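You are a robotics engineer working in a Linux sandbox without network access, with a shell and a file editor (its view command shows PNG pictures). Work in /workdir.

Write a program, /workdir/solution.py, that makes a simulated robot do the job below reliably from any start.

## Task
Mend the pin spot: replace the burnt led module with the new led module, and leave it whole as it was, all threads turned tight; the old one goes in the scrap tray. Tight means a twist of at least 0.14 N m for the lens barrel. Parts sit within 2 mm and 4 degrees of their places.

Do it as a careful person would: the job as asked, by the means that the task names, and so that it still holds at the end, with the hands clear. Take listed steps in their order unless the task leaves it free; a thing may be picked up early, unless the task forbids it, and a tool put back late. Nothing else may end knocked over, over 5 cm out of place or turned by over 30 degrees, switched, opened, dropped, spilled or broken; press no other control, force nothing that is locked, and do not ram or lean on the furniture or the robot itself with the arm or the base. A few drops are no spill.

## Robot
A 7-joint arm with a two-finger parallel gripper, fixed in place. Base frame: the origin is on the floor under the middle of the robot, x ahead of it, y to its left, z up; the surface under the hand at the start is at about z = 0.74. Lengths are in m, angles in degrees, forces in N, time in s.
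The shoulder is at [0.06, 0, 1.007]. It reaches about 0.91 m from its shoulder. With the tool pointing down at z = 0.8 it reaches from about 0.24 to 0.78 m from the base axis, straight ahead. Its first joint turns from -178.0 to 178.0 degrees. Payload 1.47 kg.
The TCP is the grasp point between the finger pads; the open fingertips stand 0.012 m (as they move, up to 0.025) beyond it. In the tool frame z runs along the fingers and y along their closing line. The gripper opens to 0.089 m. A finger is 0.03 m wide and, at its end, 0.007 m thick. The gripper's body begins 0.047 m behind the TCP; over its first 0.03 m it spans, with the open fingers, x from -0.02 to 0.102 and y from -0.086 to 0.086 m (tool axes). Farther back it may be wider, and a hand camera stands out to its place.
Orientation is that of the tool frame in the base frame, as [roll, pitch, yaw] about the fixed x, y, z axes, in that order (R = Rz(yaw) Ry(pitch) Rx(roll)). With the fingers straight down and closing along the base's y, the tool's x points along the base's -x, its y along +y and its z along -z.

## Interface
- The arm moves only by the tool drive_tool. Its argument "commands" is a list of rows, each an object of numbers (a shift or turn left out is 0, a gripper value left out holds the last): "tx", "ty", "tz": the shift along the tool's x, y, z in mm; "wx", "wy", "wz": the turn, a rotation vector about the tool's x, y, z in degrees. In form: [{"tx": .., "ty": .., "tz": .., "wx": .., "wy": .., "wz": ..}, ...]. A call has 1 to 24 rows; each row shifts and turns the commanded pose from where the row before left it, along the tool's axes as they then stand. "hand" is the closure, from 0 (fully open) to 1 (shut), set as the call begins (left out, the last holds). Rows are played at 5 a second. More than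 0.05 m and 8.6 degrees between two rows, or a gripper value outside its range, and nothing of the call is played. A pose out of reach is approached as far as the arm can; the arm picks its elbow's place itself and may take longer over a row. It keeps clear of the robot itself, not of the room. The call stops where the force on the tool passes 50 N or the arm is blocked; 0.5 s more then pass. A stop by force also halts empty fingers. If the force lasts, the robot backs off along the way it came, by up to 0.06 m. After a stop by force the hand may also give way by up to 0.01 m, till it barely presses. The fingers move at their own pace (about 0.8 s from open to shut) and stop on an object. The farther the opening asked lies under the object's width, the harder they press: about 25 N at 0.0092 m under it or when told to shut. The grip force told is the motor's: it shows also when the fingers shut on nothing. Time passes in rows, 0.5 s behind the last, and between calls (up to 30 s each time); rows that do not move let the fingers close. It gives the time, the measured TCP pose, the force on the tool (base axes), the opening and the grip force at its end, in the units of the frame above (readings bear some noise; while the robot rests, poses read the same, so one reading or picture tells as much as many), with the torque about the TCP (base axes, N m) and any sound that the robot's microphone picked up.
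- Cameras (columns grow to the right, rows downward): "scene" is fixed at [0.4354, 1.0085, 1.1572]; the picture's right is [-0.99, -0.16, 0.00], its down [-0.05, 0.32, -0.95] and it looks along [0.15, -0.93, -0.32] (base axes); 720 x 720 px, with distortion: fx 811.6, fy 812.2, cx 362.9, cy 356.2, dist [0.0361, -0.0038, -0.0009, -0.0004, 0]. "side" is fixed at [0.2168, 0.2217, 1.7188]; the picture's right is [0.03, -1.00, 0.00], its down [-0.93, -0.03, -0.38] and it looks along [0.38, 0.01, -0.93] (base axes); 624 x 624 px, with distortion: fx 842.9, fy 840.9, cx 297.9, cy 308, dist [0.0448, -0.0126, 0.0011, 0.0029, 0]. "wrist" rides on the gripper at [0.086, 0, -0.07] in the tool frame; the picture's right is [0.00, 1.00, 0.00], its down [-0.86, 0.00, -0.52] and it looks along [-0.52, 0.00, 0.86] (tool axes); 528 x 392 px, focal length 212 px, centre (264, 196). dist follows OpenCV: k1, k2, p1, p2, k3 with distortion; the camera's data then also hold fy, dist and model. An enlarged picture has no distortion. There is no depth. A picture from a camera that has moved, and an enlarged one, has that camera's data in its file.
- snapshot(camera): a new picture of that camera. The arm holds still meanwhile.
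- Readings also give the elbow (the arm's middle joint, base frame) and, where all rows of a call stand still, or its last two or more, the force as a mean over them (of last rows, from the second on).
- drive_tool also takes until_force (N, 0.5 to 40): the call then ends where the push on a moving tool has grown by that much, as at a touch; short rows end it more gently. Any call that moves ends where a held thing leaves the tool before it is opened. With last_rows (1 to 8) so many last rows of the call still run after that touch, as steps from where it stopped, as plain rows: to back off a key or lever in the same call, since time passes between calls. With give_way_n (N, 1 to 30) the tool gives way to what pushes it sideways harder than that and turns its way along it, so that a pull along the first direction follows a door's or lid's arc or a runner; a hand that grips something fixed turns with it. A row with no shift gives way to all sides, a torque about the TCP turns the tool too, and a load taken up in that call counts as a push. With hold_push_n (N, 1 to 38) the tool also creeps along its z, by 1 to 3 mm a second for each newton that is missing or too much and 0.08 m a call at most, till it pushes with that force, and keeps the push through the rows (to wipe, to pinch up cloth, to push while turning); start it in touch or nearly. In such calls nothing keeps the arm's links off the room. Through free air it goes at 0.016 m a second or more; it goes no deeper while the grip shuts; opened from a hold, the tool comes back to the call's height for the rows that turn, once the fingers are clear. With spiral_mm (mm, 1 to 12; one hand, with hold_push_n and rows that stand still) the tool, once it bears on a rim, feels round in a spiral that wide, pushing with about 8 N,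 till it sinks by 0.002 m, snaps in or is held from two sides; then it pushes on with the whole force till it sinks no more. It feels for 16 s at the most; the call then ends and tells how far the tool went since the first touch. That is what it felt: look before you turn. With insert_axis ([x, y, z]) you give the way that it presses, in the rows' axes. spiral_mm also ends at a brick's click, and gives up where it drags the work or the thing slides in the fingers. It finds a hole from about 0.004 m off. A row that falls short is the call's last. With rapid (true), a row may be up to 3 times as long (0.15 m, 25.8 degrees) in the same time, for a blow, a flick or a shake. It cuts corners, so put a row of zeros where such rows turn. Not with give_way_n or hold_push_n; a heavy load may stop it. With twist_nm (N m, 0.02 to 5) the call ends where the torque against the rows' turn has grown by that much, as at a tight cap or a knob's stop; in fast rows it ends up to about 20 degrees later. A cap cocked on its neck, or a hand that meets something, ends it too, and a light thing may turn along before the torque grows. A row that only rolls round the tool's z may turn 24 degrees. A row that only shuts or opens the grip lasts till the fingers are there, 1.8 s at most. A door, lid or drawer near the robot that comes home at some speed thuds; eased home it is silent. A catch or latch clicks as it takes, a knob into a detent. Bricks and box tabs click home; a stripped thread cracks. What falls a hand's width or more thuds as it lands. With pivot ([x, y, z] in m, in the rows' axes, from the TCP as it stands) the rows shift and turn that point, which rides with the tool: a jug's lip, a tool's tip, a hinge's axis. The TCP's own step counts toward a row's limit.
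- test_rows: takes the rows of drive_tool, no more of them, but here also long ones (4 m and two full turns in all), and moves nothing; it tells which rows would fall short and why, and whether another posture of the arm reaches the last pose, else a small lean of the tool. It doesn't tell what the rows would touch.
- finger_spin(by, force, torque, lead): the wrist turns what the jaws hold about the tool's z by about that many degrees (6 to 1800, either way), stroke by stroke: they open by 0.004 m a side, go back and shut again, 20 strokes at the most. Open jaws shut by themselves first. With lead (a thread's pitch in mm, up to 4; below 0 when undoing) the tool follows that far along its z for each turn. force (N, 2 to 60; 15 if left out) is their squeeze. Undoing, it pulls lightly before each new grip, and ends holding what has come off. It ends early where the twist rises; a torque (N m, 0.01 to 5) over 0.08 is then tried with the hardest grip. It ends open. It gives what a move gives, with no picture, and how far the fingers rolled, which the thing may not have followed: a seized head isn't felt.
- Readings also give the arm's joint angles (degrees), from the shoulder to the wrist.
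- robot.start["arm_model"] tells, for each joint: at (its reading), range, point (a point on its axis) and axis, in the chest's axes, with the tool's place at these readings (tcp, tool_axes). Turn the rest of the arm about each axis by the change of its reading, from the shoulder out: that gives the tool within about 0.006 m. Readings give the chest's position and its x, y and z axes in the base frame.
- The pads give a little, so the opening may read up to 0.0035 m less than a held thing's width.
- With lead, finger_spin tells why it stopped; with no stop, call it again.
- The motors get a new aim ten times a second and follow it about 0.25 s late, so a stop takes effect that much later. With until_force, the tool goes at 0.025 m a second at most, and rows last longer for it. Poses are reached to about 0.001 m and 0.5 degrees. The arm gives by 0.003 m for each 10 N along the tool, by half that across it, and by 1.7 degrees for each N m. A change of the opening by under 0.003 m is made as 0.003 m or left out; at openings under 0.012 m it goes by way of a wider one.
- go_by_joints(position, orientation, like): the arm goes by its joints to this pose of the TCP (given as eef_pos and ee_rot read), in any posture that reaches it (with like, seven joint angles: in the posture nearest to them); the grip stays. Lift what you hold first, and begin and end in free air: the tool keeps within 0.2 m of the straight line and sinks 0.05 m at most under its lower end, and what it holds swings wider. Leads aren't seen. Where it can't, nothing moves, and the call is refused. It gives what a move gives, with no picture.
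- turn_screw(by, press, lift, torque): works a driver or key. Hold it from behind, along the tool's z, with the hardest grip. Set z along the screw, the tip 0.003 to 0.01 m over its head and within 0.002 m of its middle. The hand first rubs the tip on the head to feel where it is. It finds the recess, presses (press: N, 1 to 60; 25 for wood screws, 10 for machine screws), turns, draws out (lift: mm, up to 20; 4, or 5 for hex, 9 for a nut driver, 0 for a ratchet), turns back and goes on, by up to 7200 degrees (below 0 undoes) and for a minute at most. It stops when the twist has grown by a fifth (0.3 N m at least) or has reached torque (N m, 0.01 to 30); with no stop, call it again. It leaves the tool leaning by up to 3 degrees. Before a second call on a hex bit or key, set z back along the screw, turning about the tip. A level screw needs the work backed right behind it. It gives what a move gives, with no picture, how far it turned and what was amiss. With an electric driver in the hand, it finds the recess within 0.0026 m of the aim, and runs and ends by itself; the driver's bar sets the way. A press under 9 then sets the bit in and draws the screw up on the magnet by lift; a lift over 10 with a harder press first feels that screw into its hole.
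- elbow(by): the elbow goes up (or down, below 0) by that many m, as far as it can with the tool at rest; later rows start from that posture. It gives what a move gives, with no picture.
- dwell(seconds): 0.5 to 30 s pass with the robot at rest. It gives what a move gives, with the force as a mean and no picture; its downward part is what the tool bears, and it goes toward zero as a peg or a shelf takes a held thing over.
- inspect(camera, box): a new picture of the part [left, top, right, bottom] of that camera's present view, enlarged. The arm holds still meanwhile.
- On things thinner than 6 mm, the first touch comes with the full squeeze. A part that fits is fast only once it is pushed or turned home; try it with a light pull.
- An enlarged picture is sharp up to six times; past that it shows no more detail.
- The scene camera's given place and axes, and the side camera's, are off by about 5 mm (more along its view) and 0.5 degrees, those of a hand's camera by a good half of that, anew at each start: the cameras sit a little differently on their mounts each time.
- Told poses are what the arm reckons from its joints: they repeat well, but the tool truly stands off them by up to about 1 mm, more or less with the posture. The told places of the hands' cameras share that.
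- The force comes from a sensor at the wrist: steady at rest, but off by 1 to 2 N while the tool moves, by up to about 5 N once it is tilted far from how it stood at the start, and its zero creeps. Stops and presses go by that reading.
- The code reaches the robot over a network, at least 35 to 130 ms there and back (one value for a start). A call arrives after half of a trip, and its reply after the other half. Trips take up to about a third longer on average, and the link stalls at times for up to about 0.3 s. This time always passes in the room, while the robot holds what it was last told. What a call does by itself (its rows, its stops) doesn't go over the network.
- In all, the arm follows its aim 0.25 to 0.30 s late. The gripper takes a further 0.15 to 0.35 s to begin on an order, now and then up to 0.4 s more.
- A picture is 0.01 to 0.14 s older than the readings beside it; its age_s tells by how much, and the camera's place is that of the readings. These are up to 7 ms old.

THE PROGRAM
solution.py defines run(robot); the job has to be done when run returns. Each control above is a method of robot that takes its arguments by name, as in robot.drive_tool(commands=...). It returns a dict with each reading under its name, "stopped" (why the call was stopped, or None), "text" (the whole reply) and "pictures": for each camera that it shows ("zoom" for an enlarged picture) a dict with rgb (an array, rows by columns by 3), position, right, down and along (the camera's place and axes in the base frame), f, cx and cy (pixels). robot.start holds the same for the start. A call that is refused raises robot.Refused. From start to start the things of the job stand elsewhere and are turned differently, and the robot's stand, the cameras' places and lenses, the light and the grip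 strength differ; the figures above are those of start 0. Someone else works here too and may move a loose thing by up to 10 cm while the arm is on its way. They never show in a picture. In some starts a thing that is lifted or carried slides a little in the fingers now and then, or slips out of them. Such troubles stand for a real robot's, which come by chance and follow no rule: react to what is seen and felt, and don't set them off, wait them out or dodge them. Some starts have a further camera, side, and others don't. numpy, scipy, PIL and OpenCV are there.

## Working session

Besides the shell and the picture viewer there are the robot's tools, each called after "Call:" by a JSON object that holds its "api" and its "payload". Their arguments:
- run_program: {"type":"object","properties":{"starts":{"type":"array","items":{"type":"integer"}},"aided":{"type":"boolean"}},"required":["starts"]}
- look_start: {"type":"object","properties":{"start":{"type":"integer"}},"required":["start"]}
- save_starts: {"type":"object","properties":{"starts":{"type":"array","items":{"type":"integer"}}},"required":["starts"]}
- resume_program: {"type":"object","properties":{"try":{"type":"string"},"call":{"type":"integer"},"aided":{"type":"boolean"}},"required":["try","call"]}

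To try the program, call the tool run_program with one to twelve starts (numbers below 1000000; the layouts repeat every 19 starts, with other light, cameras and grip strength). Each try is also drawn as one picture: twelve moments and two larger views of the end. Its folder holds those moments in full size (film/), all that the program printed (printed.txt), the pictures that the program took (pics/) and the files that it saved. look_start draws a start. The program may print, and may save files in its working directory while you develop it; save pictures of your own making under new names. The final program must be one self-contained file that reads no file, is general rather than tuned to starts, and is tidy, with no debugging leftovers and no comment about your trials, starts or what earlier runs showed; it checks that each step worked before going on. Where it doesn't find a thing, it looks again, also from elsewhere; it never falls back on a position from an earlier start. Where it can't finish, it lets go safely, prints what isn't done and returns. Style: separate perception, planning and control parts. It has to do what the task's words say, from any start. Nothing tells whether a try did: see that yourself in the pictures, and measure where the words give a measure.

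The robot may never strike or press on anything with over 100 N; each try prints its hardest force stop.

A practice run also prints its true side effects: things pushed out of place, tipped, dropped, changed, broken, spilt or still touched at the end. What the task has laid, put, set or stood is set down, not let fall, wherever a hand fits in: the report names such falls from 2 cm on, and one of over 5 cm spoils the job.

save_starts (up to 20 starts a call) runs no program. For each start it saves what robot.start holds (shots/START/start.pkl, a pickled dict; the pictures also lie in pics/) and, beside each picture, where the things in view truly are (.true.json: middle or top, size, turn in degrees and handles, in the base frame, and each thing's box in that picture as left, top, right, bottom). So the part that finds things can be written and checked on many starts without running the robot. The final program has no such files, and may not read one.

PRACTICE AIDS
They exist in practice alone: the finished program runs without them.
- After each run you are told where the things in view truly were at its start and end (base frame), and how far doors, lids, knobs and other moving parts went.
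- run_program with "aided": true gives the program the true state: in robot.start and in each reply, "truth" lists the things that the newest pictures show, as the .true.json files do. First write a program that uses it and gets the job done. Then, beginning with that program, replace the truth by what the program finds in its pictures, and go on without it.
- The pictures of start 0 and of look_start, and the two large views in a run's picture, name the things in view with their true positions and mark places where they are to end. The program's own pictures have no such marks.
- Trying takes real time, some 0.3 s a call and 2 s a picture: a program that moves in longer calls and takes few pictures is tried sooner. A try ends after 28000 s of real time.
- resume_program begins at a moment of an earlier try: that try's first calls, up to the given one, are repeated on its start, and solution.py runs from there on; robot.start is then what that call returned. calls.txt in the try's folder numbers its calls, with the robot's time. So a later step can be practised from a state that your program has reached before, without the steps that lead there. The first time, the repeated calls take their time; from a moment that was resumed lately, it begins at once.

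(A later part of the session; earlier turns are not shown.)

View /workdir/v/all_scene.png

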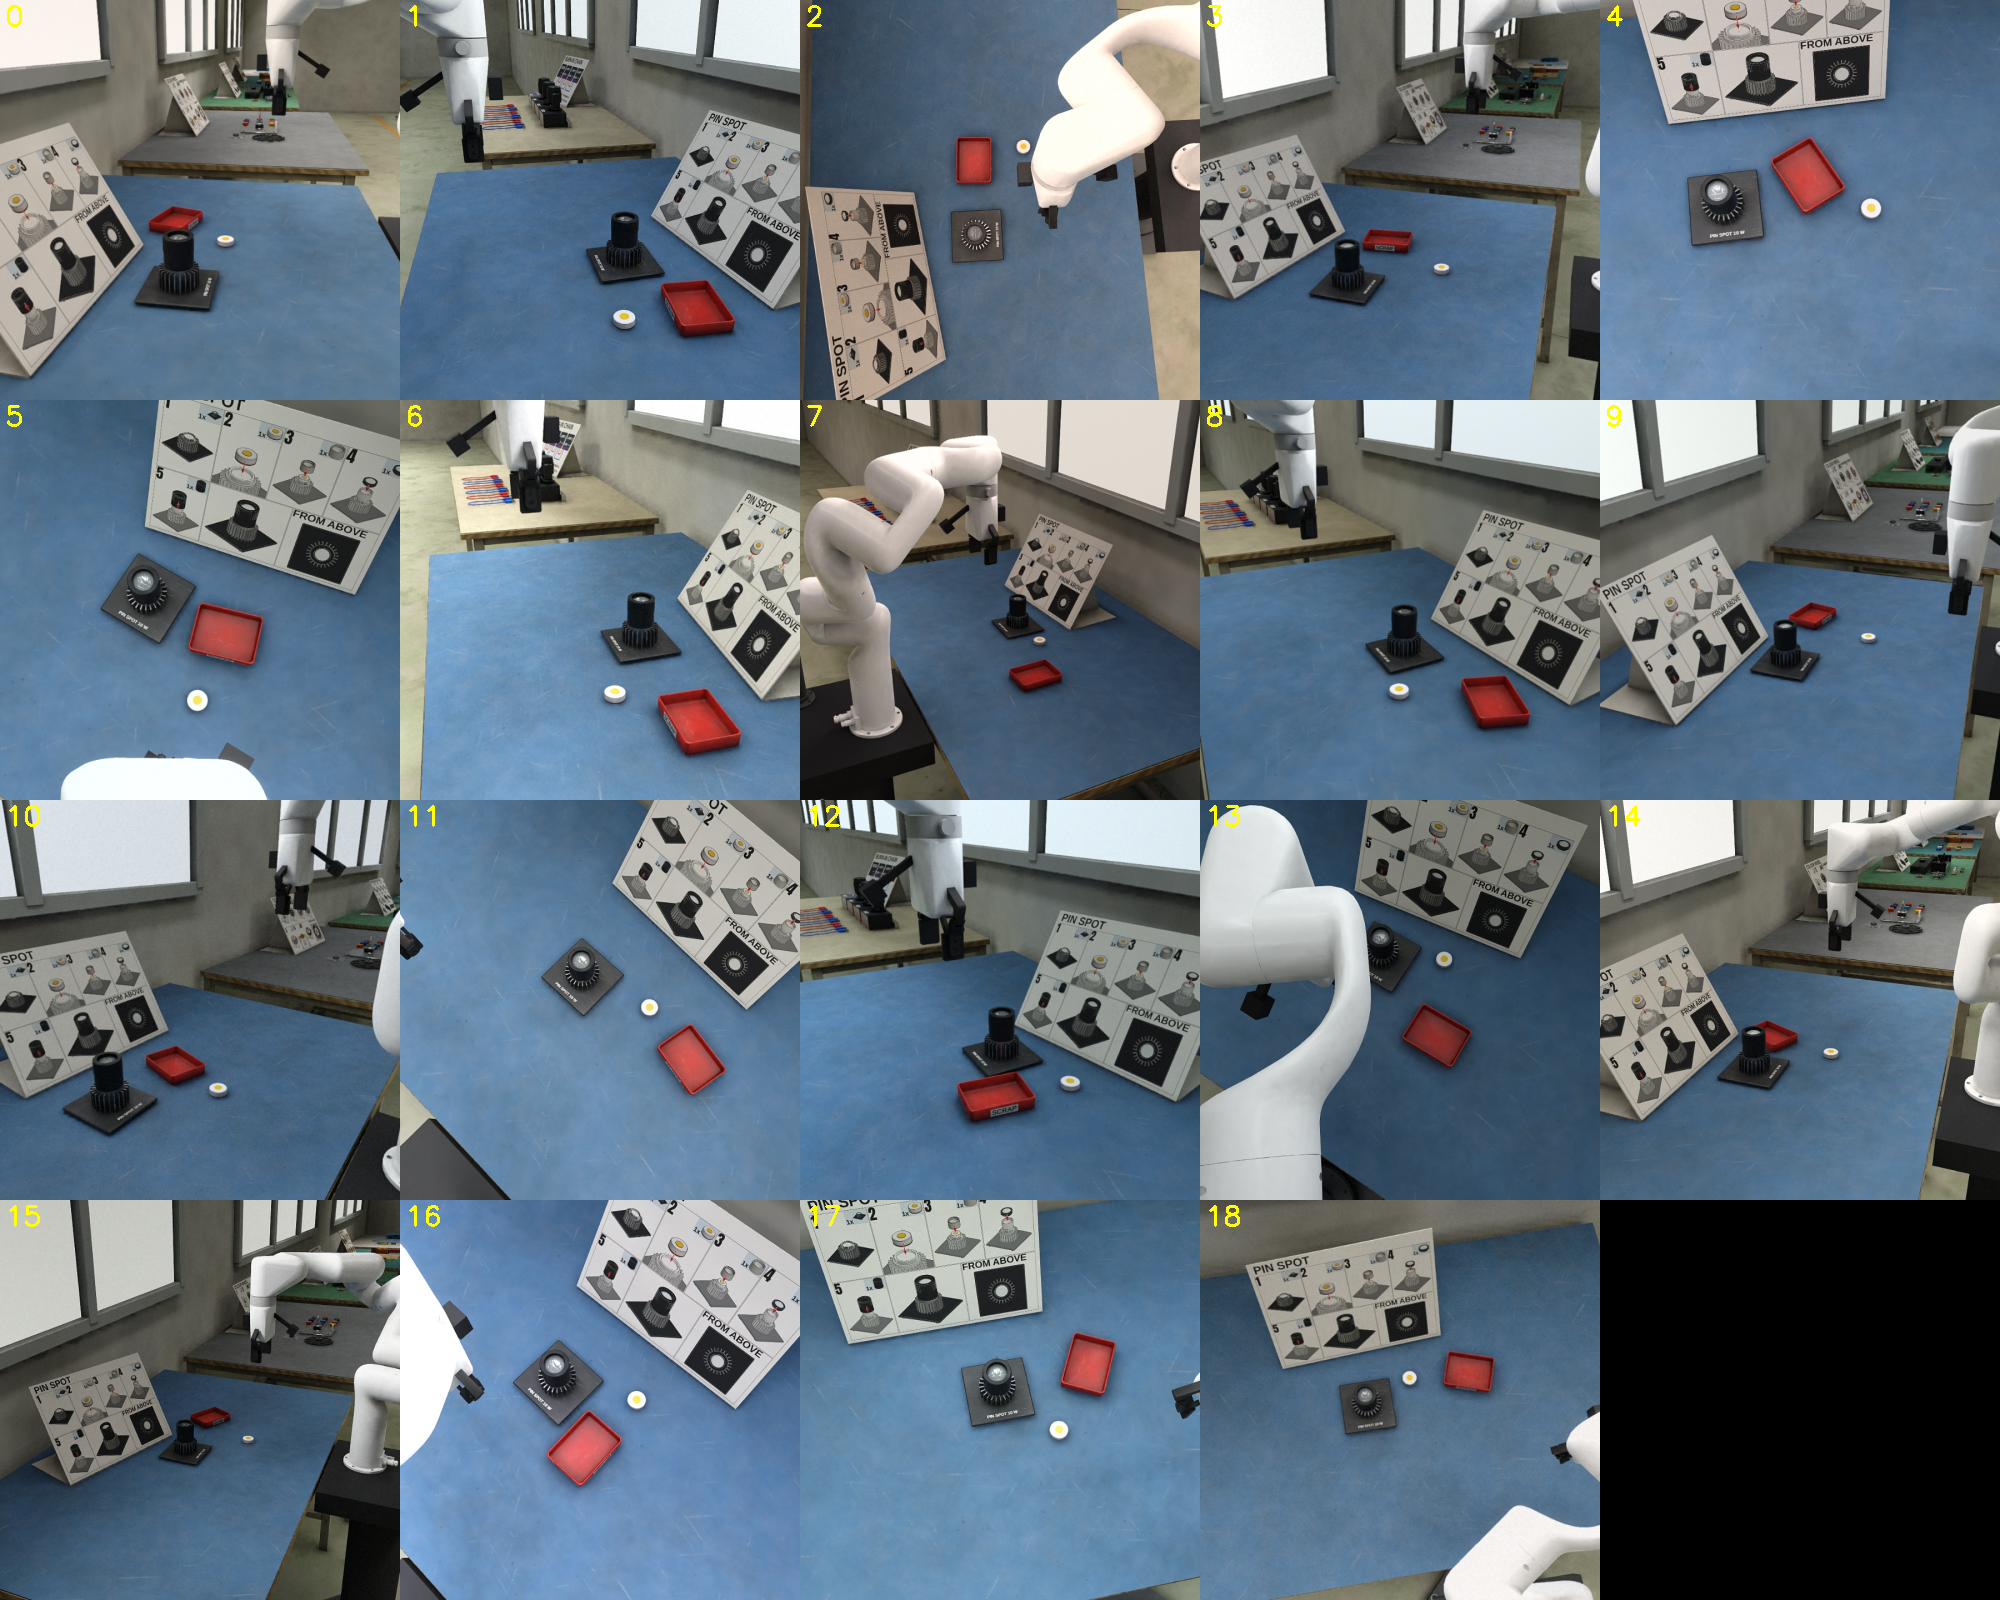

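View /workdir/v/all_side.png

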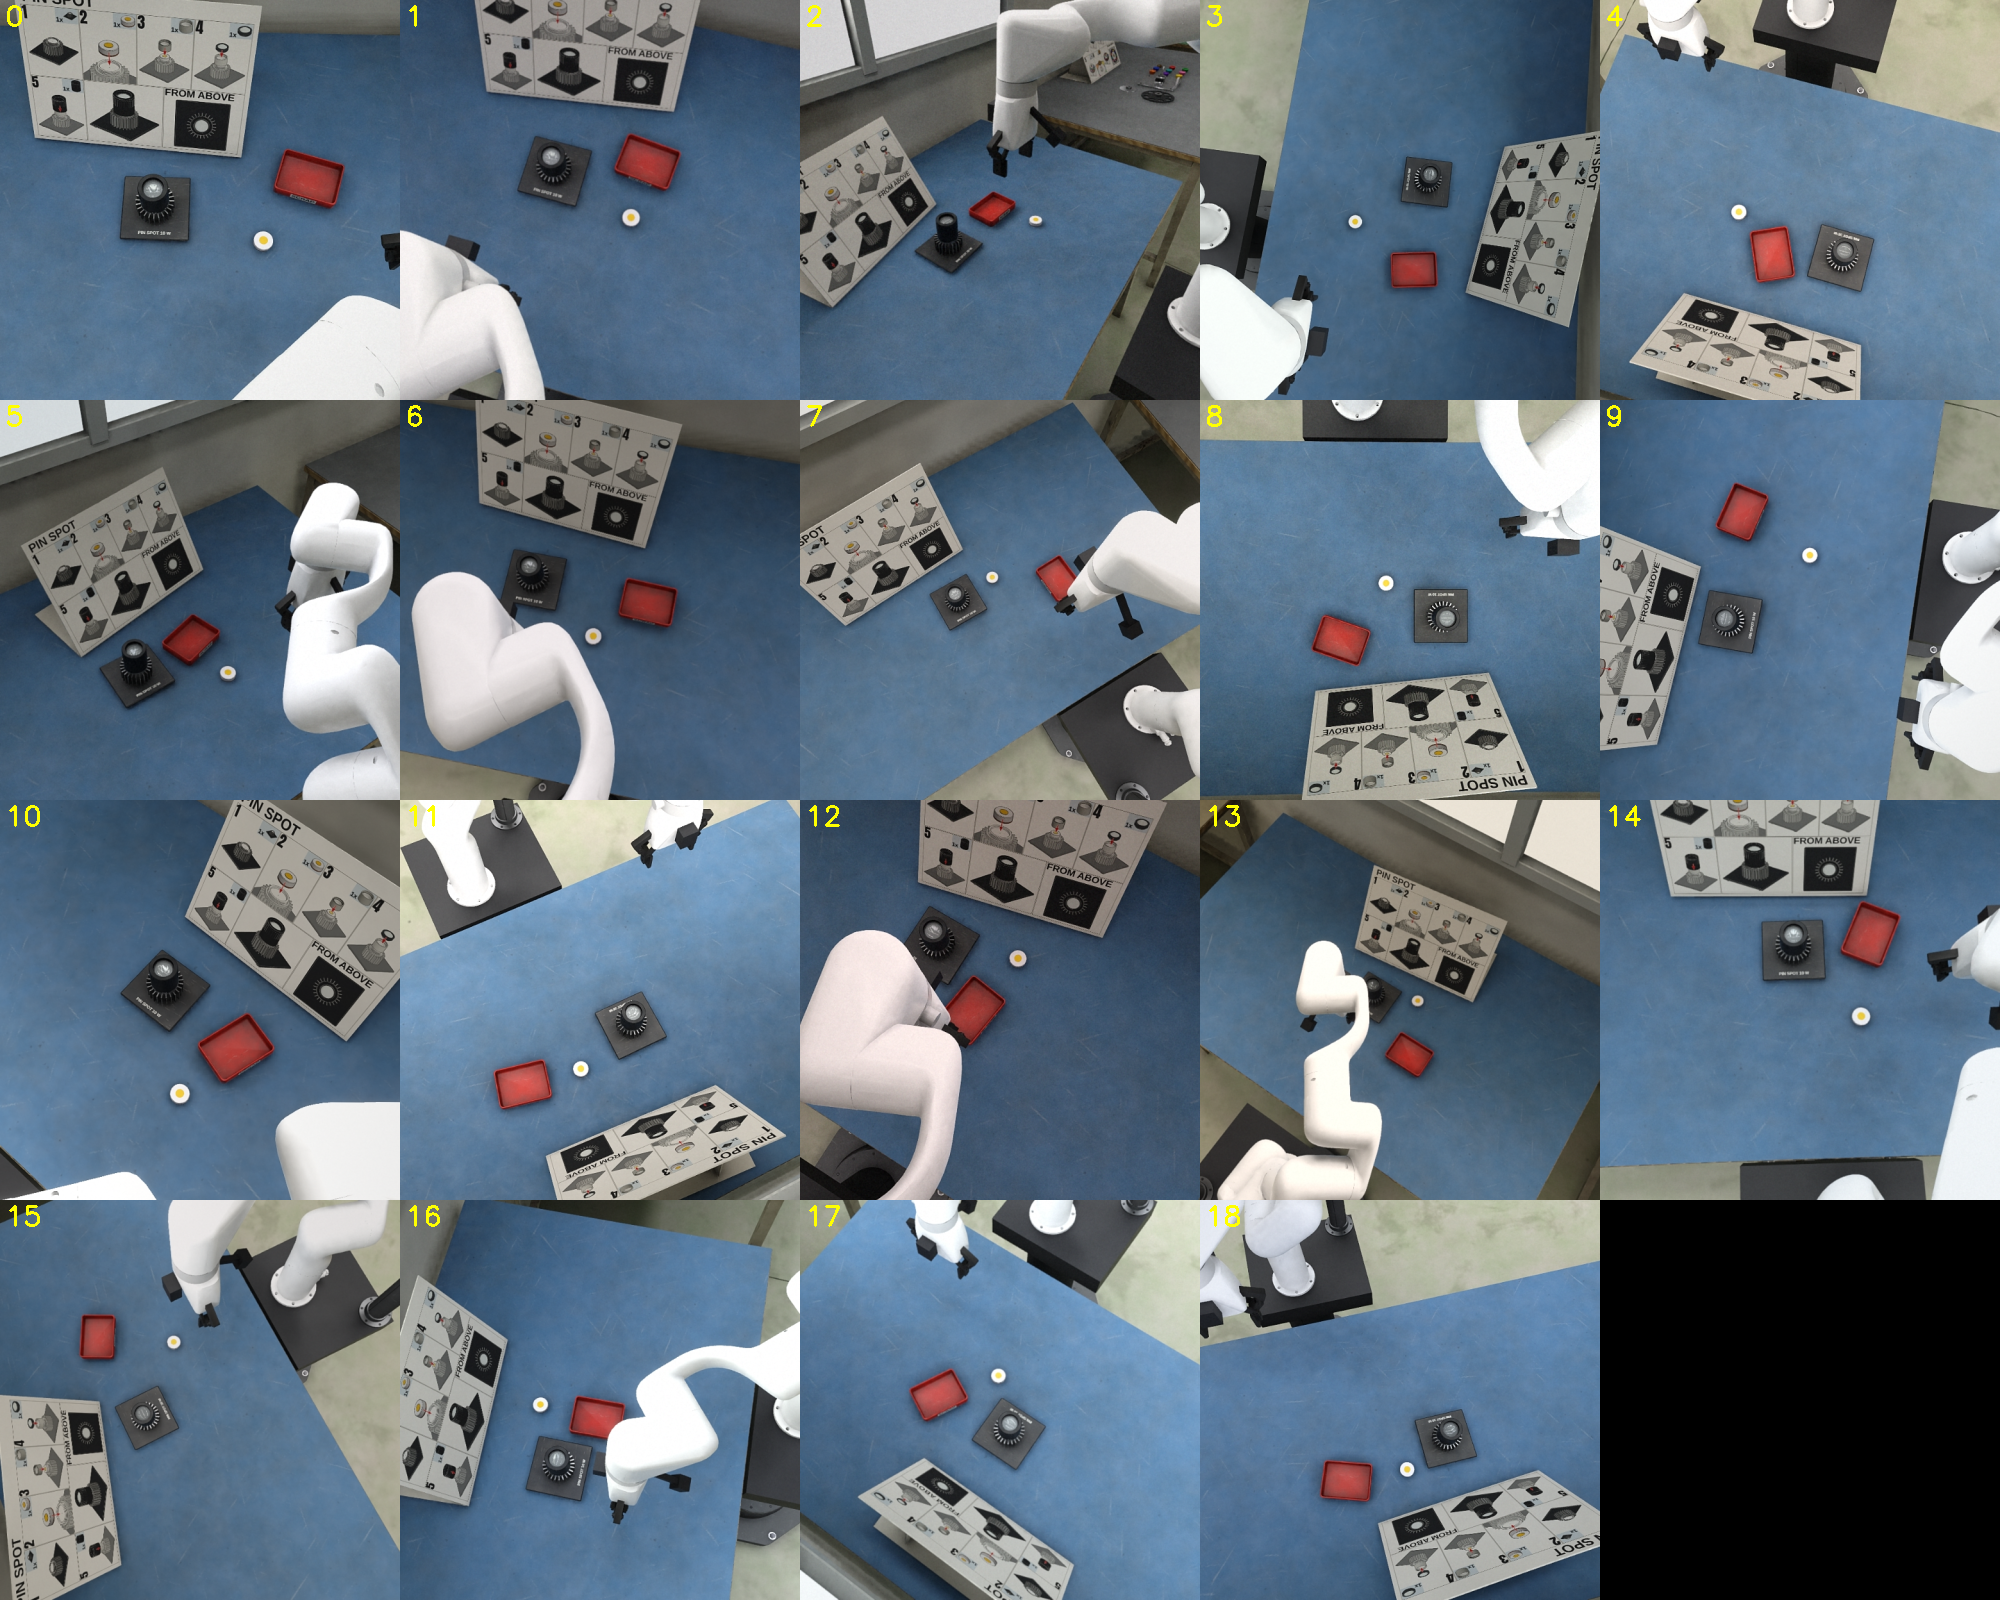

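View /workdir/v/all_wrist.png

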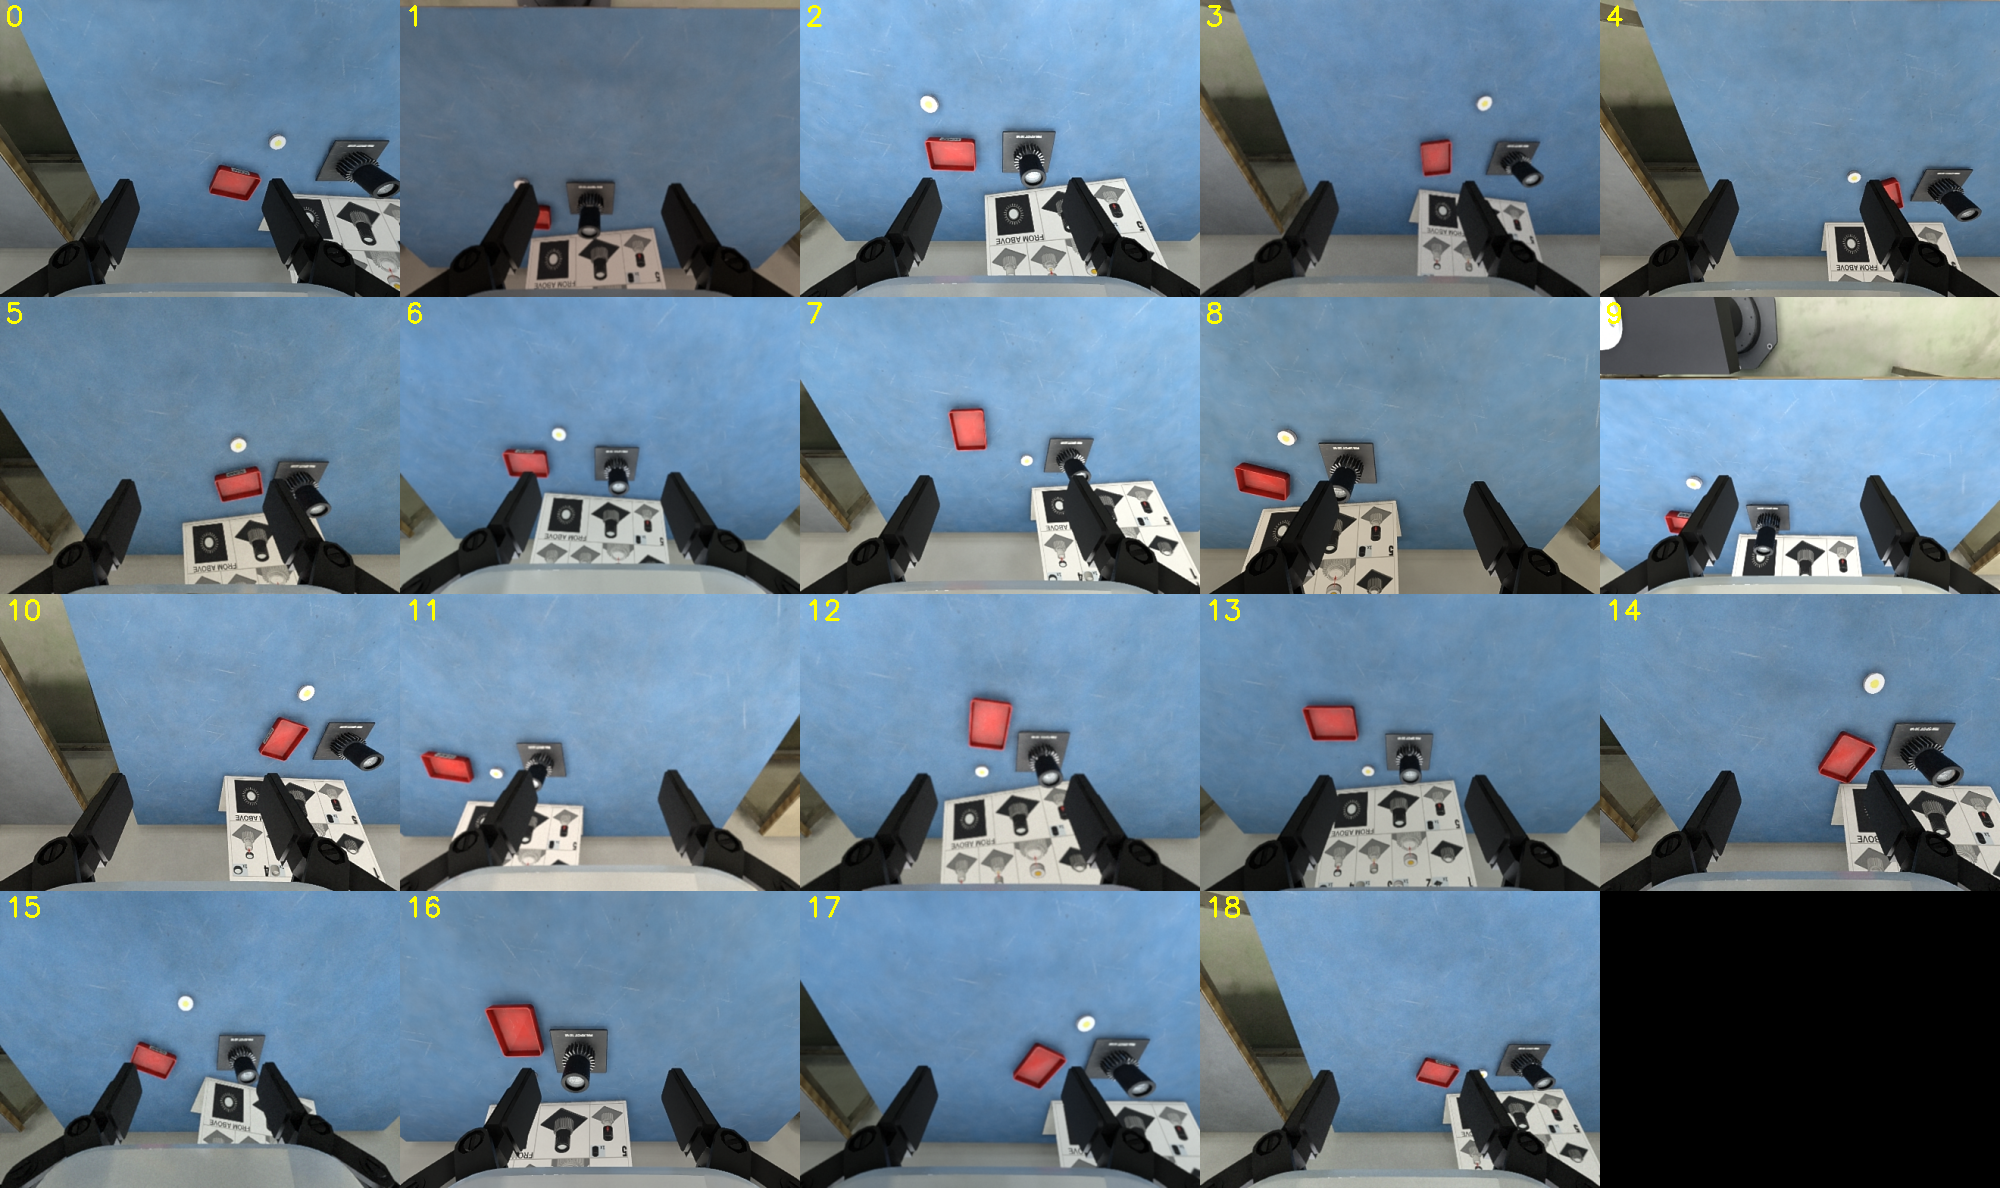

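```bash
cd /workdir; cat > solution.py <<'EOF'
import numpy as np
def run(robot):
    s=robot.start
    print(s.keys())
    print(s.get('truth'))
    print([a for a in dir(robot) if not a.startswith('_')])
    r=robot.inspect(camera='side',box=[20,0,220,130]); print(r['text'], r.keys())
    print({k:v for k,v in r['pictures']['zoom'].items() if k!='rgb'}, r['pictures']['zoom']['rgb'].shape)
    robot.inspect(camera='side',box=[210,0,410,140])
    robot.inspect(camera='side',box=[40,110,260,240])
    robot.inspect(camera='scene',box=[240,380,420,560])
    robot.inspect(camera='scene',box=[370,400,440,470])
    r=robot.drive_tool(commands=[dict(tx=-20,ty=39)]*8)
    print(r['text'],r.keys(), r['pictures'].keys())
    r=robot.drive_tool(commands=[dict(tx=0,ty=38.5,tz=25)]*2)
    print(r['text'])
    r=robot.snapshot(camera='wrist'); print(r['text'])
    r=robot.inspect(camera='wrist',box=[184,100,344,260]); print(r['text'])
    print({k:v for k,v in r['pictures']['zoom'].items() if k!='rgb'}, r['pictures']['zoom']['rgb'].shape)
    r=robot.inspect(camera='wrist',box=[0,0,528,392]); print(r['text'])
    print({k:v for k,v in r['pictures']['zoom'].items() if k!='rgb'}, r['pictures']['zoom']['rgb'].shape)
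EOF
```

```text
(no output)
```

Call:
{"api": "run_program", "payload": {"starts": [0], "aided": true}}

```text
start 0: the program ran to its end; ended at 4 s after 10 calls; force stops 0; side effects: none; picture: runs/002_start0/film.png
truly, at the start (base frame, m): new led module middle [0.529, 0.096, 0.747], turned -49.0 degrees; reflector cup middle [0.59, 0.3, 0.817], turned -90.0 degrees; mounted lens middle [0.59, 0.3, 0.834], turned -90.0 degrees; lens barrel middle [0.59, 0.3, 0.819], turned -90.0 degrees; burnt led module middle [0.59, 0.3, 0.801], turned -90.0 degrees; scrap top [0.658, 0.006, 0.744], turned -106.0 degrees; scrap tray middle [0.658, 0.006, 0.752], turned -106.0 degrees
truly, at the end (base frame, m): new led module middle [0.529, 0.096, 0.747], turned -49.0 degrees; reflector cup middle [0.59, 0.3, 0.817], turned -90.0 degrees; mounted lens middle [0.59, 0.3, 0.834], turned -90.0 degrees; lens barrel middle [0.59, 0.3, 0.819], turned -90.0 degrees; burnt led module middle [0.59, 0.3, 0.801], turned -90.0 degrees; scrap top [0.658, 0.006, 0.744], turned -106.0 degrees; pin spot body middle [0.59, 0.3, 0.769], turned -90.0 degrees; pin spot leaflet middle [0.816, 0.338, 0.873], turned -94.0 degrees; scrap tray middle [0.658, 0.006, 0.752], turned -106.0 degrees
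ule', 'centre': [0.59, 0.3, 0.801], 'size': [0.036, 0.036, 0.014], 'yaw': -90.0, 'tilt': 0, 'foot_top_z': [0.794, 0.808]}, {'name': 'scrap', 'top': [0.658, 0.006, 0.744], 'size': [0.114, 0.084], 'yaw': -106.0}, {'name': 'scrap tray', 'centre': [0.658, 0.006, 0.752], 'size': [0.12, 0.09, 0.025], 'yaw': -106.0, 'tilt': 0, 'foot_top_z': [0.74, 0.765]}]
['Refused', 'start']
3.13 times; it has an f, cx and cy of its own dict_keys(['stopped', 'text', '3.13 times; it has an f, cx and cy of its own', 'truth', 'pictures'])
{'position': array([0.2168, 0.2217, 1.7188]), 'right': array([ 0.0338, -0.9994,  0.    ]), 'down': array([-0.925 , -0.0313, -0.3786]), 'along': array([ 0.3784,  0.0128, -0.9256]), 'f': 2639.7, 'cx': 867.8, 'cy': 1018.3, 'age_s': 0.02} (624, 624, 3)
time: 2.7
eef_pos: [0.5865, 0.2225, 1.0174]
ee_rot: [-179.8, -0.1, 180.0]
ft_force: [0.1, 0.3, 0.0]
ft_torque: [-0.05, 0.03, -0.01]
gripper_width: 0.0888
gripper_force: 0.0
joint angles: [-104.7, -53.7, 89.1, 80.4, 54.0, 96.4, 172.5]
elbow: [0.1711, 0.2149, 1.181]
joints allow a turn about the tool's z of: [0.0, -360.0]
chest position: [-0.0, 0.0001, 1.0071]
chest axes: [[1.0, 0.0, 0.0], [0.0, 1.0, 0.0001], [0.0, -0.0001, 1.0]] dict_keys(['stopped', 'text', 'time', 'eef_pos', 'ee_rot', 'ft_force', 'ft_torque', 'gripper_width', 'gripper_force', 'joint angles', 'elbow', "joints allow a turn about the tool's z of", 'chest position', 'chest axes', 'truth', 'pictures']) dict_keys([])
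time: 3.8
eef_pos: [0.5868, 0.2994, 0.968]
ee_rot: [-179.7, 0.1, 179.9]
ft_force: [0.0, -1.0, 0.1]
ft_torque: [0.12, 0.0, -0.01]
gripper_width: 0.0888
gripper_force: 0.1
joint angles: [-105.7, -75.5, 74.7, 75.2, 79.0, 108.0, 175.5]
elbow: [0.184, 0.256, 1.0941]
joints allow a turn about the tool's z of: [0.0, -360.0]
chest position: [-0.0, -0.0, 1.0071]
chest axes: [[1.0, 0.0001, 0.0], [-0.0001, 1.0, 0.0001], [0.0, -0.0001, 1.0]]
taken
2.45 times; it has an f, cx and cy of its own
{'position': array([0.5004, 0.3015, 1.0372]), 'right': array([-4.0e-04,  1.0e+00, -1.9e-03]), 'down': array([0.8564, 0.0014, 0.5163]), 'along': array([ 0.5163, -0.0015, -0.8565]), 'f': 520.7, 'cx': 264.0, 'cy': 235.2, 'age_s': 0.031} (392, 528, 3)
1.00 times; it has an f, cx and cy of its own
{'position': array([0.5004, 0.3015, 1.0377]), 'right': array([-3.e-04,  1.e+00, -8.e-04]), 'down': array([8.565e-01, 8.000e-04, 5.162e-01]), 'along': array([ 5.162e-01, -5.000e-04, -8.565e-01]), 'f': 212.5, 'cx': 264.0, 'cy': 196.0, 'age_s': 0.021} (392, 528, 3)
```

```bash
cd /workdir; ls runs/002_start0 runs/002_start0/*/; cat runs/002_start0/calls.txt; python3 -c "
import cv2,glob,numpy as np
fs=sorted(glob.glob('runs/002_start0/pics/*zoom*.png'));print(fs)
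ims=[cv2.resize(cv2.imread(f),(640,640)) if cv2.imread(f).shape[0]>400 else cv2.copyMakeBorder(cv2.imread(f),0,248,0,112,0) for f in fs[:6]]
cv2.imwrite('v/a.png',np.vstack([np.hstack(ims[:3]),np.hstack(ims[3:6])]))"
```

```text
runs/002_start0:
calls.txt
film
film.png
pics
printed.txt
solution.py

runs/002_start0/film/:
00_0s.png
01_0s.png
02_0s.png
03_0s.png
04_0s.png
05_0s.png
06_4s.png
07_4s.png
08_4s.png
09_4s.png
10_4s.png
11_4s.png

runs/002_start0/pics/:
000_scene.json
000_scene.png
000_side.json
000_side.png
000_wrist.json
000_wrist.png
001_zoom.json
001_zoom.png
002_zoom.json
002_zoom.png
003_zoom.json
003_zoom.png
004_zoom.json
004_zoom.png
005_zoom.json
005_zoom.png
008_wrist.json
008_wrist.png
009_zoom.json
009_zoom.png
010_zoom.json
010_zoom.png
1 0.1 s inspect
2 0.2 s inspect
3 0.3 s inspect
4 0.4 s inspect
5 0.5 s inspect
6 2.7 s drive_tool
7 3.8 s drive_tool
8 3.9 s snapshot
9 4.0 s inspect
10 4.1 s inspect
['runs/002_start0/pics/001_zoom.png', 'runs/002_start0/pics/002_zoom.png', 'runs/002_start0/pics/003_zoom.png', 'runs/002_start0/pics/004_zoom.png', 'runs/002_start0/pics/005_zoom.png', 'runs/002_start0/pics/009_zoom.png', 'runs/002_start0/pics/010_zoom.png']
```

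View /workdir/v/a.png

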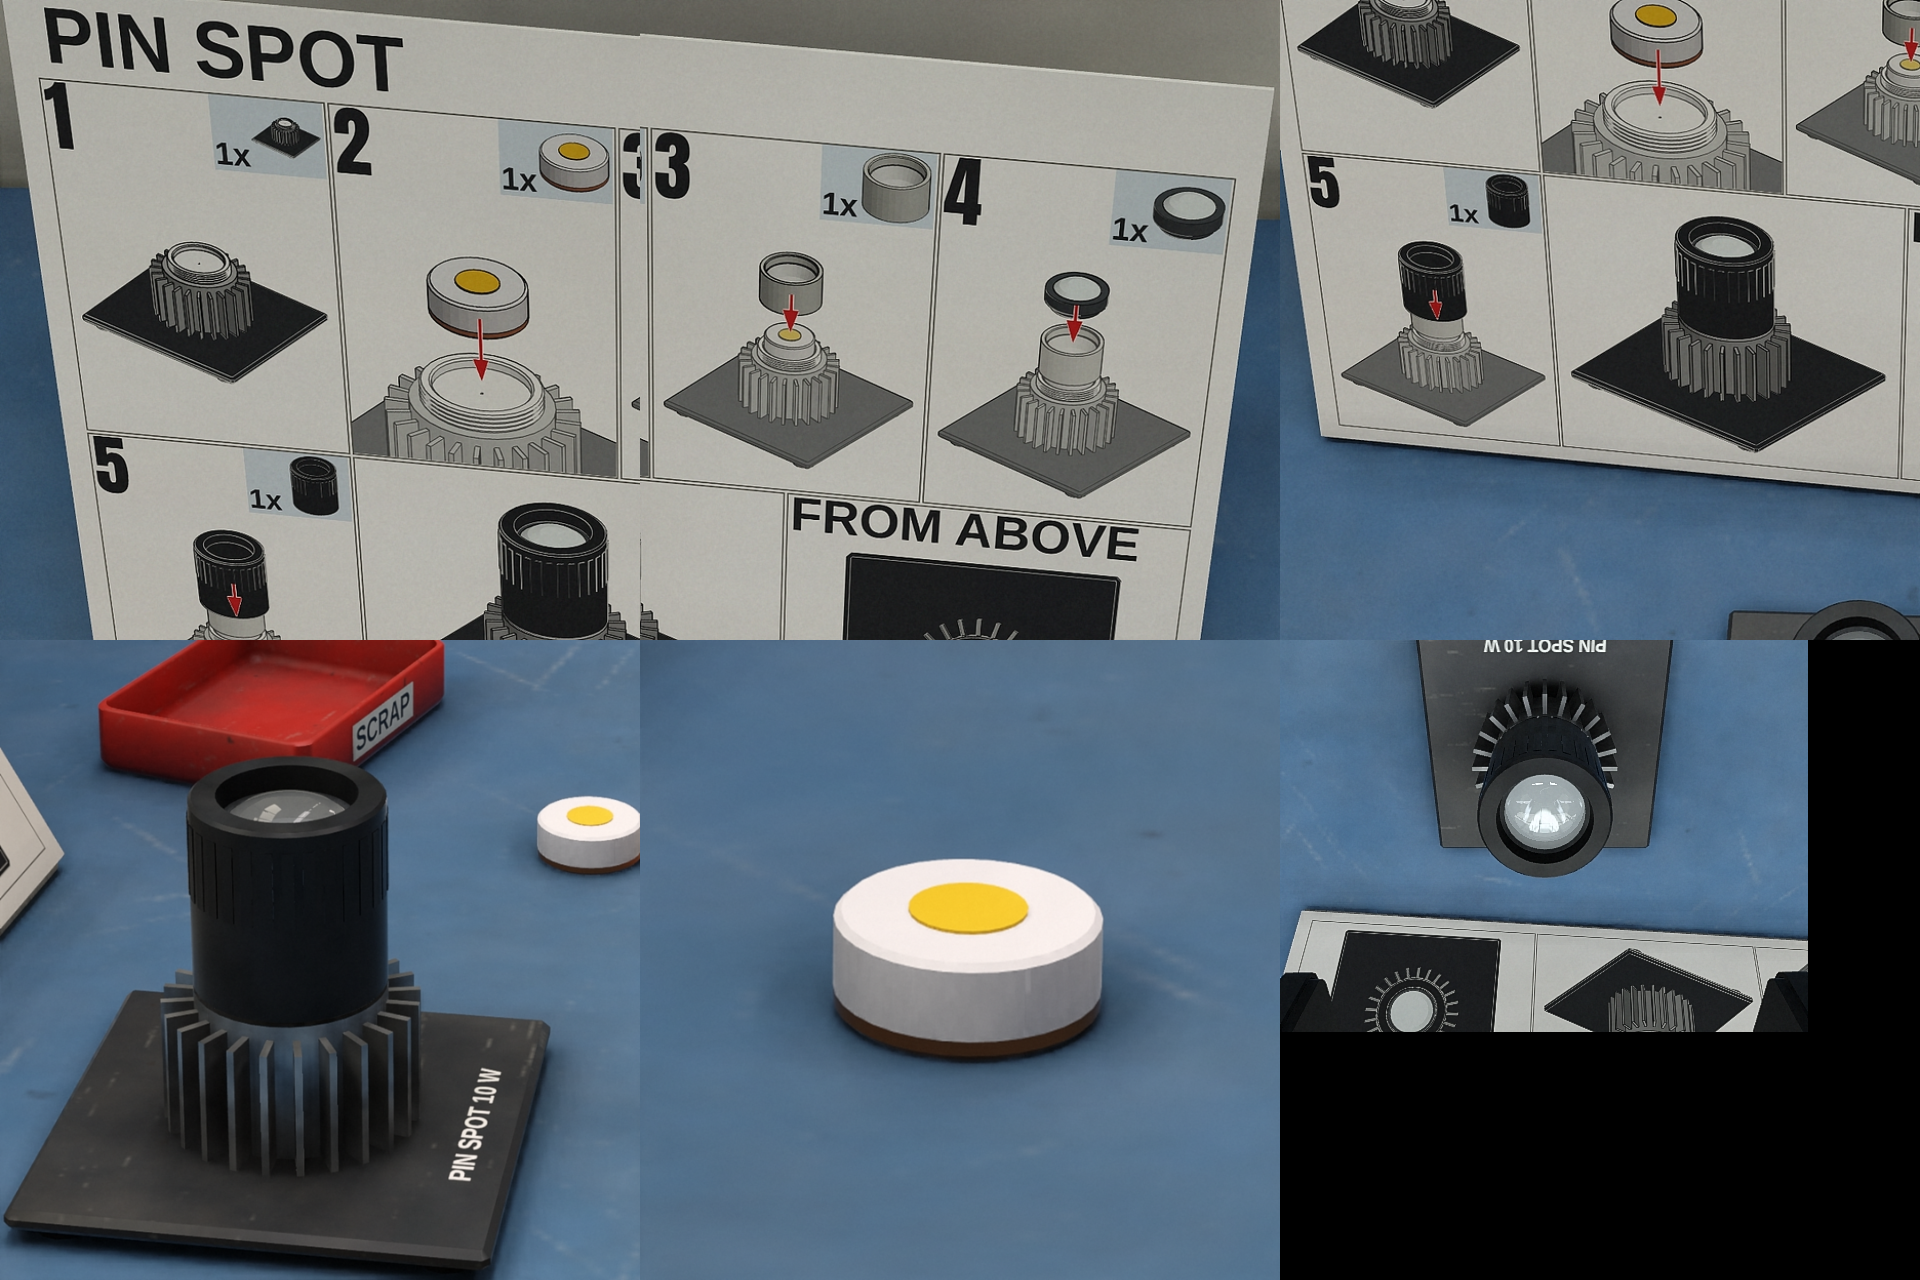

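```bash
cd /workdir; mkdir -p dev; cat > dev/base.py <<'EOF'
import numpy as np
from scipy.spatial.transform import Rotation as Rot
def down(yaw): return Rot.from_euler('xyz',[180,0,yaw],degrees=True)
class A:
    def __init__(s,robot):
        s.r=robot; s.last=robot.start; s.take(robot.start,'start')
    def take(s,r,tag=''):
        if 'eef_pos' in r:
            s.last=r; s.p=np.array(r['eef_pos']); s.R=Rot.from_euler('xyz',r['ee_rot'],degrees=True)
            known=('time','eef_pos','ee_rot','ft_force','ft_torque','gripper_width','gripper_force','joint angles','elbow','chest','joints allow')
            extra=[l for l in r['text'].split('\n') if not l.startswith(known)]
            print(tag,r['time'],r['eef_pos'],r['ee_rot'],'F',r['ft_force'],'T',r['ft_torque'],'w',r['gripper_width'],r['gripper_force'],'j7',r['joint angles'][6],r['stopped'] or '',extra or '')
        return r
    def drive(s,rows,tag='drive',**k): return s.take(s.r.drive_tool(commands=rows,**k),tag)
    def move(s,p,yaw,step=0.03,tag='move',still=0,**k):
        R1=down(yaw); d=np.array(p)-s.p; rv=(s.R.inv()*R1).as_rotvec()
        n=int(max(1,np.ceil(np.linalg.norm(d)/step),np.ceil(np.degrees(np.linalg.norm(rv))/8)))
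        rows=[];R=s.R
        for i in range(n):
            t=R.inv().apply(d/n)*1000; w=np.degrees(rv/n)
            rows.append(dict(tx=t[0],ty=t[1],tz=t[2],wx=w[0],wy=w[1],wz=w[2])); R=R*Rot.from_rotvec(rv/n)
        rows=[{a:float(b) for a,b in r.items()} for r in rows]+[dict(tx=0)]*still
        return s.drive(rows,tag,**k)
    def grip(s,w,n=1): return s.drive([dict(tx=0)]*n,'grip',hand=float(np.clip(1-w/0.089,0,1)))
    def truth(s,name):
        r=s.r.snapshot(camera='side')
        for t in r['truth']:
            if t['name'] in name: print('   TRUE',t['name'],t['centre'],t['yaw'],t['tilt'],t['foot_top_z'])
    def zoom(s,cam,p,size):
        c=s.r.start['pictures'].get(cam) if cam!='wrist' else None
        if cam=='wrist':
            pos=s.p+s.R.apply([0.086,0,-0.07]); c=dict(position=pos,right=s.R.apply([0,1,0]),down=s.R.apply([-.856,0,-.517]),along=s.R.apply([-.517,0,.856]),f=212.5,cx=264,cy=196)
        d=np.array(p)-c['position']; z=d@c['along']; u=c['cx']+c['f']*(d@c['right'])/z; v=c['cy']+c['f']*(d@c['down'])/z
        h=c['f']*size/z/2
        w=h*(528/392 if cam=='wrist' else 1)
        return s.r.inspect(camera=cam,box=[int(u-w),int(v-h),int(u+w),int(v+h)])
EOF
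cat dev/base.py - > solution.py <<'EOF'
def run(robot):
    a=A(robot)
    L=np.array([0.59,0.3,0])
    Z=lambda z:L+[0,0,z]
    r=a.take(robot.go_by_joints(position=[0.55,0.25,0.95],orientation=[180,0,135],like=[27,15,0,110,0,90,-108]),'joints')
    print(r['text'])
    a.drive([dict(tx=0)]*3); a.drive([dict(tx=0)]*3)
    a.move(Z(0.9),135); a.drive([dict(tx=0)]*3); a.move(Z(0.9),135); a.move(Z(0.9),135)
    a.drive([dict(tx=0.3)]); a.drive([dict(tx=0.3)]); a.drive([dict(tx=0.3)]); a.drive([dict(tx=-0.9)])
    a.zoom('wrist',Z(0.83),0.1)
    a.move(Z(0.83),135,still=2)
    robot.snapshot(camera='wrist')
    a.grip(0.06); a.grip(0.054); a.grip(0.050); a.grip(0.04)
    robot.snapshot(camera='wrist')
    a.zoom('scene',Z(0.82),0.15)
    for i in range(5):
        r=a.take(robot.finger_spin(by=-360,force=25,lead=-2),'spin'); print(r['text'])
        a.truth(['lens barrel','pin spot body'])
        a.zoom('scene',Z(0.82),0.15)
        if r['gripper_force']>5: break
EOF
```

```text
(no output)
```

Call:
{"api": "run_program", "payload": {"starts": [0], "aided": true}}

```text
start 0: the program ran to its end; ended at 147 s after 32 calls; force stops 0; side effects: ps barrel is still touched; picture: runs/003_start0/film.png
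truly, at the start (base frame, m): new led module middle [0.529, 0.096, 0.747], turned -49.0 degrees; reflector cup middle [0.59, 0.3, 0.817], turned -90.0 degrees; mounted lens middle [0.59, 0.3, 0.834], turned -90.0 degrees; lens barrel middle [0.59, 0.3, 0.819], turned -90.0 degrees; burnt led module middle [0.59, 0.3, 0.801], turned -90.0 degrees; scrap top [0.658, 0.006, 0.744], turned -106.0 degrees; scrap tray middle [0.658, 0.006, 0.752], turned -106.0 degrees
truly, at the end (base frame, m): new led module middle [0.529, 0.096, 0.747], turned -49.0 degrees; mounted lens middle [0.59, 0.3, 0.834], turned -90.0 degrees; lens barrel middle [0.589, 0.3, 0.83], turned 170.0 degrees; burnt led module middle [0.59, 0.3, 0.801], turned -90.0 degrees; pin spot body middle [0.59, 0.3, 0.769], turned -90.0 degrees; pin spot leaflet middle [0.816, 0.338, 0.873], turned -94.0 degrees; scrap tray middle [0.658, 0.006, 0.752], turned -106.0 degrees
led: -360.0
strokes: 3
   TRUE lens barrel [0.59, 0.3, 0.821] -90.0 0 [0.793, 0.848]
   TRUE pin spot body [0.59, 0.3, 0.769] -90.0 0 [0.74, 0.798]
spin 92.1 [0.5892, 0.3006, 0.835] [179.5, 0.6, 134.7] F [-0.1, -0.4, 0.0] T [0.06, -0.02, 0.0] w 0.0656 0.1 j7 -93.5  ['mean force: [-0.02, -0.25, -0.11]', 'fingers rolled: -360.0', 'strokes: 3']
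time: 92.1
eef_pos: [0.5892, 0.3006, 0.835]
ee_rot: [179.5, 0.6, 134.7]
ft_force: [-0.1, -0.4, 0.0]
mean force: [-0.02, -0.25, -0.11]
ft_torque: [0.06, -0.02, 0.0]
gripper_width: 0.0656
gripper_force: 0.1
joint angles: [9.3, 36.9, 25.6, 91.5, -19.0, 55.2, -93.5]
elbow: [0.2668, 0.0571, 1.213]
chest position: [-0.0, 0.0001, 1.0071]
chest axes: [[1.0, 0.0, 0.0], [0.0, 1.0, 0.0], [0.0, 0.0, 1.0]]
fingers rolled: -360.0
strokes: 3
   TRUE lens barrel [0.59, 0.3, 0.823] -90.0 0 [0.795, 0.85]
   TRUE pin spot body [0.59, 0.3, 0.769] -90.0 0 [0.74, 0.798]
spin 127.3 [0.5892, 0.3005, 0.8384] [179.2, 0.7, 135.2] F [-0.2, 0.0, -0.2] T [-0.01, -0.03, 0.0] w 0.0656 0.1 j7 -93.5  ['mean force: [-0.28, 0.09, 0.01]', 'fingers rolled: -360.0', 'strokes: 3']
time: 127.3
eef_pos: [0.5892, 0.3005, 0.8384]
ee_rot: [179.2, 0.7, 135.2]
ft_force: [-0.2, 0.0, -0.2]
mean force: [-0.28, 0.09, 0.01]
ft_torque: [-0.01, -0.03, 0.0]
gripper_width: 0.0656
gripper_force: 0.1
joint angles: [8.4, 36.6, 26.7, 91.8, -19.6, 55.3, -93.5]
elbow: [0.2668, 0.054, 1.2141]
chest position: [-0.0, 0.0001, 1.0071]
chest axes: [[1.0, 0.0, 0.0], [0.0, 1.0, 0.0], [0.0, 0.0, 1.0]]
fingers rolled: -360.0
strokes: 3
   TRUE lens barrel [0.59, 0.3, 0.825] -89.0 0 [0.797, 0.852]
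   TRUE pin spot body [0.59, 0.3, 0.769] -90.0 0 [0.74, 0.798]
spin 146.6 [0.589, 0.3005, 0.8445] [-179.3, 1.2, -144.9] F [-0.2, 0.2, -1.1] T [-0.03, -0.04, 0.0] w 0.052 24.9 j7 -166.9 it has come off its thread and is still held ['fingers rolled: -260.0', 'strokes: 2', 'stopped: it has come off its thread and is still held']
time: 146.6
eef_pos: [0.589, 0.3005, 0.8445]
ee_rot: [-179.3, 1.2, -144.9]
ft_force: [-0.2, 0.2, -1.1]
ft_torque: [-0.03, -0.04, 0.0]
gripper_width: 0.052
gripper_force: 24.9
joint angles: [-2.4, 40.7, 41.6, 91.1, -31.1, 58.9, -166.9]
elbow: [0.282, 0.0259, 1.2041]
chest position: [-0.0, 0.0001, 1.0071]
chest axes: [[1.0, 0.0, 0.0], [0.0, 1.0, 0.0], [0.0, 0.0, 1.0]]
fingers rolled: -260.0
strokes: 2
stopped: it has come off its thread and is still held
   TRUE lens barrel [0.589, 0.3, 0.83] 170.0 2 [0.801, 0.859]
   TRUE pin spot body [0.59, 0.3, 0.769] -90.0 0 [0.74, 0.798]
```

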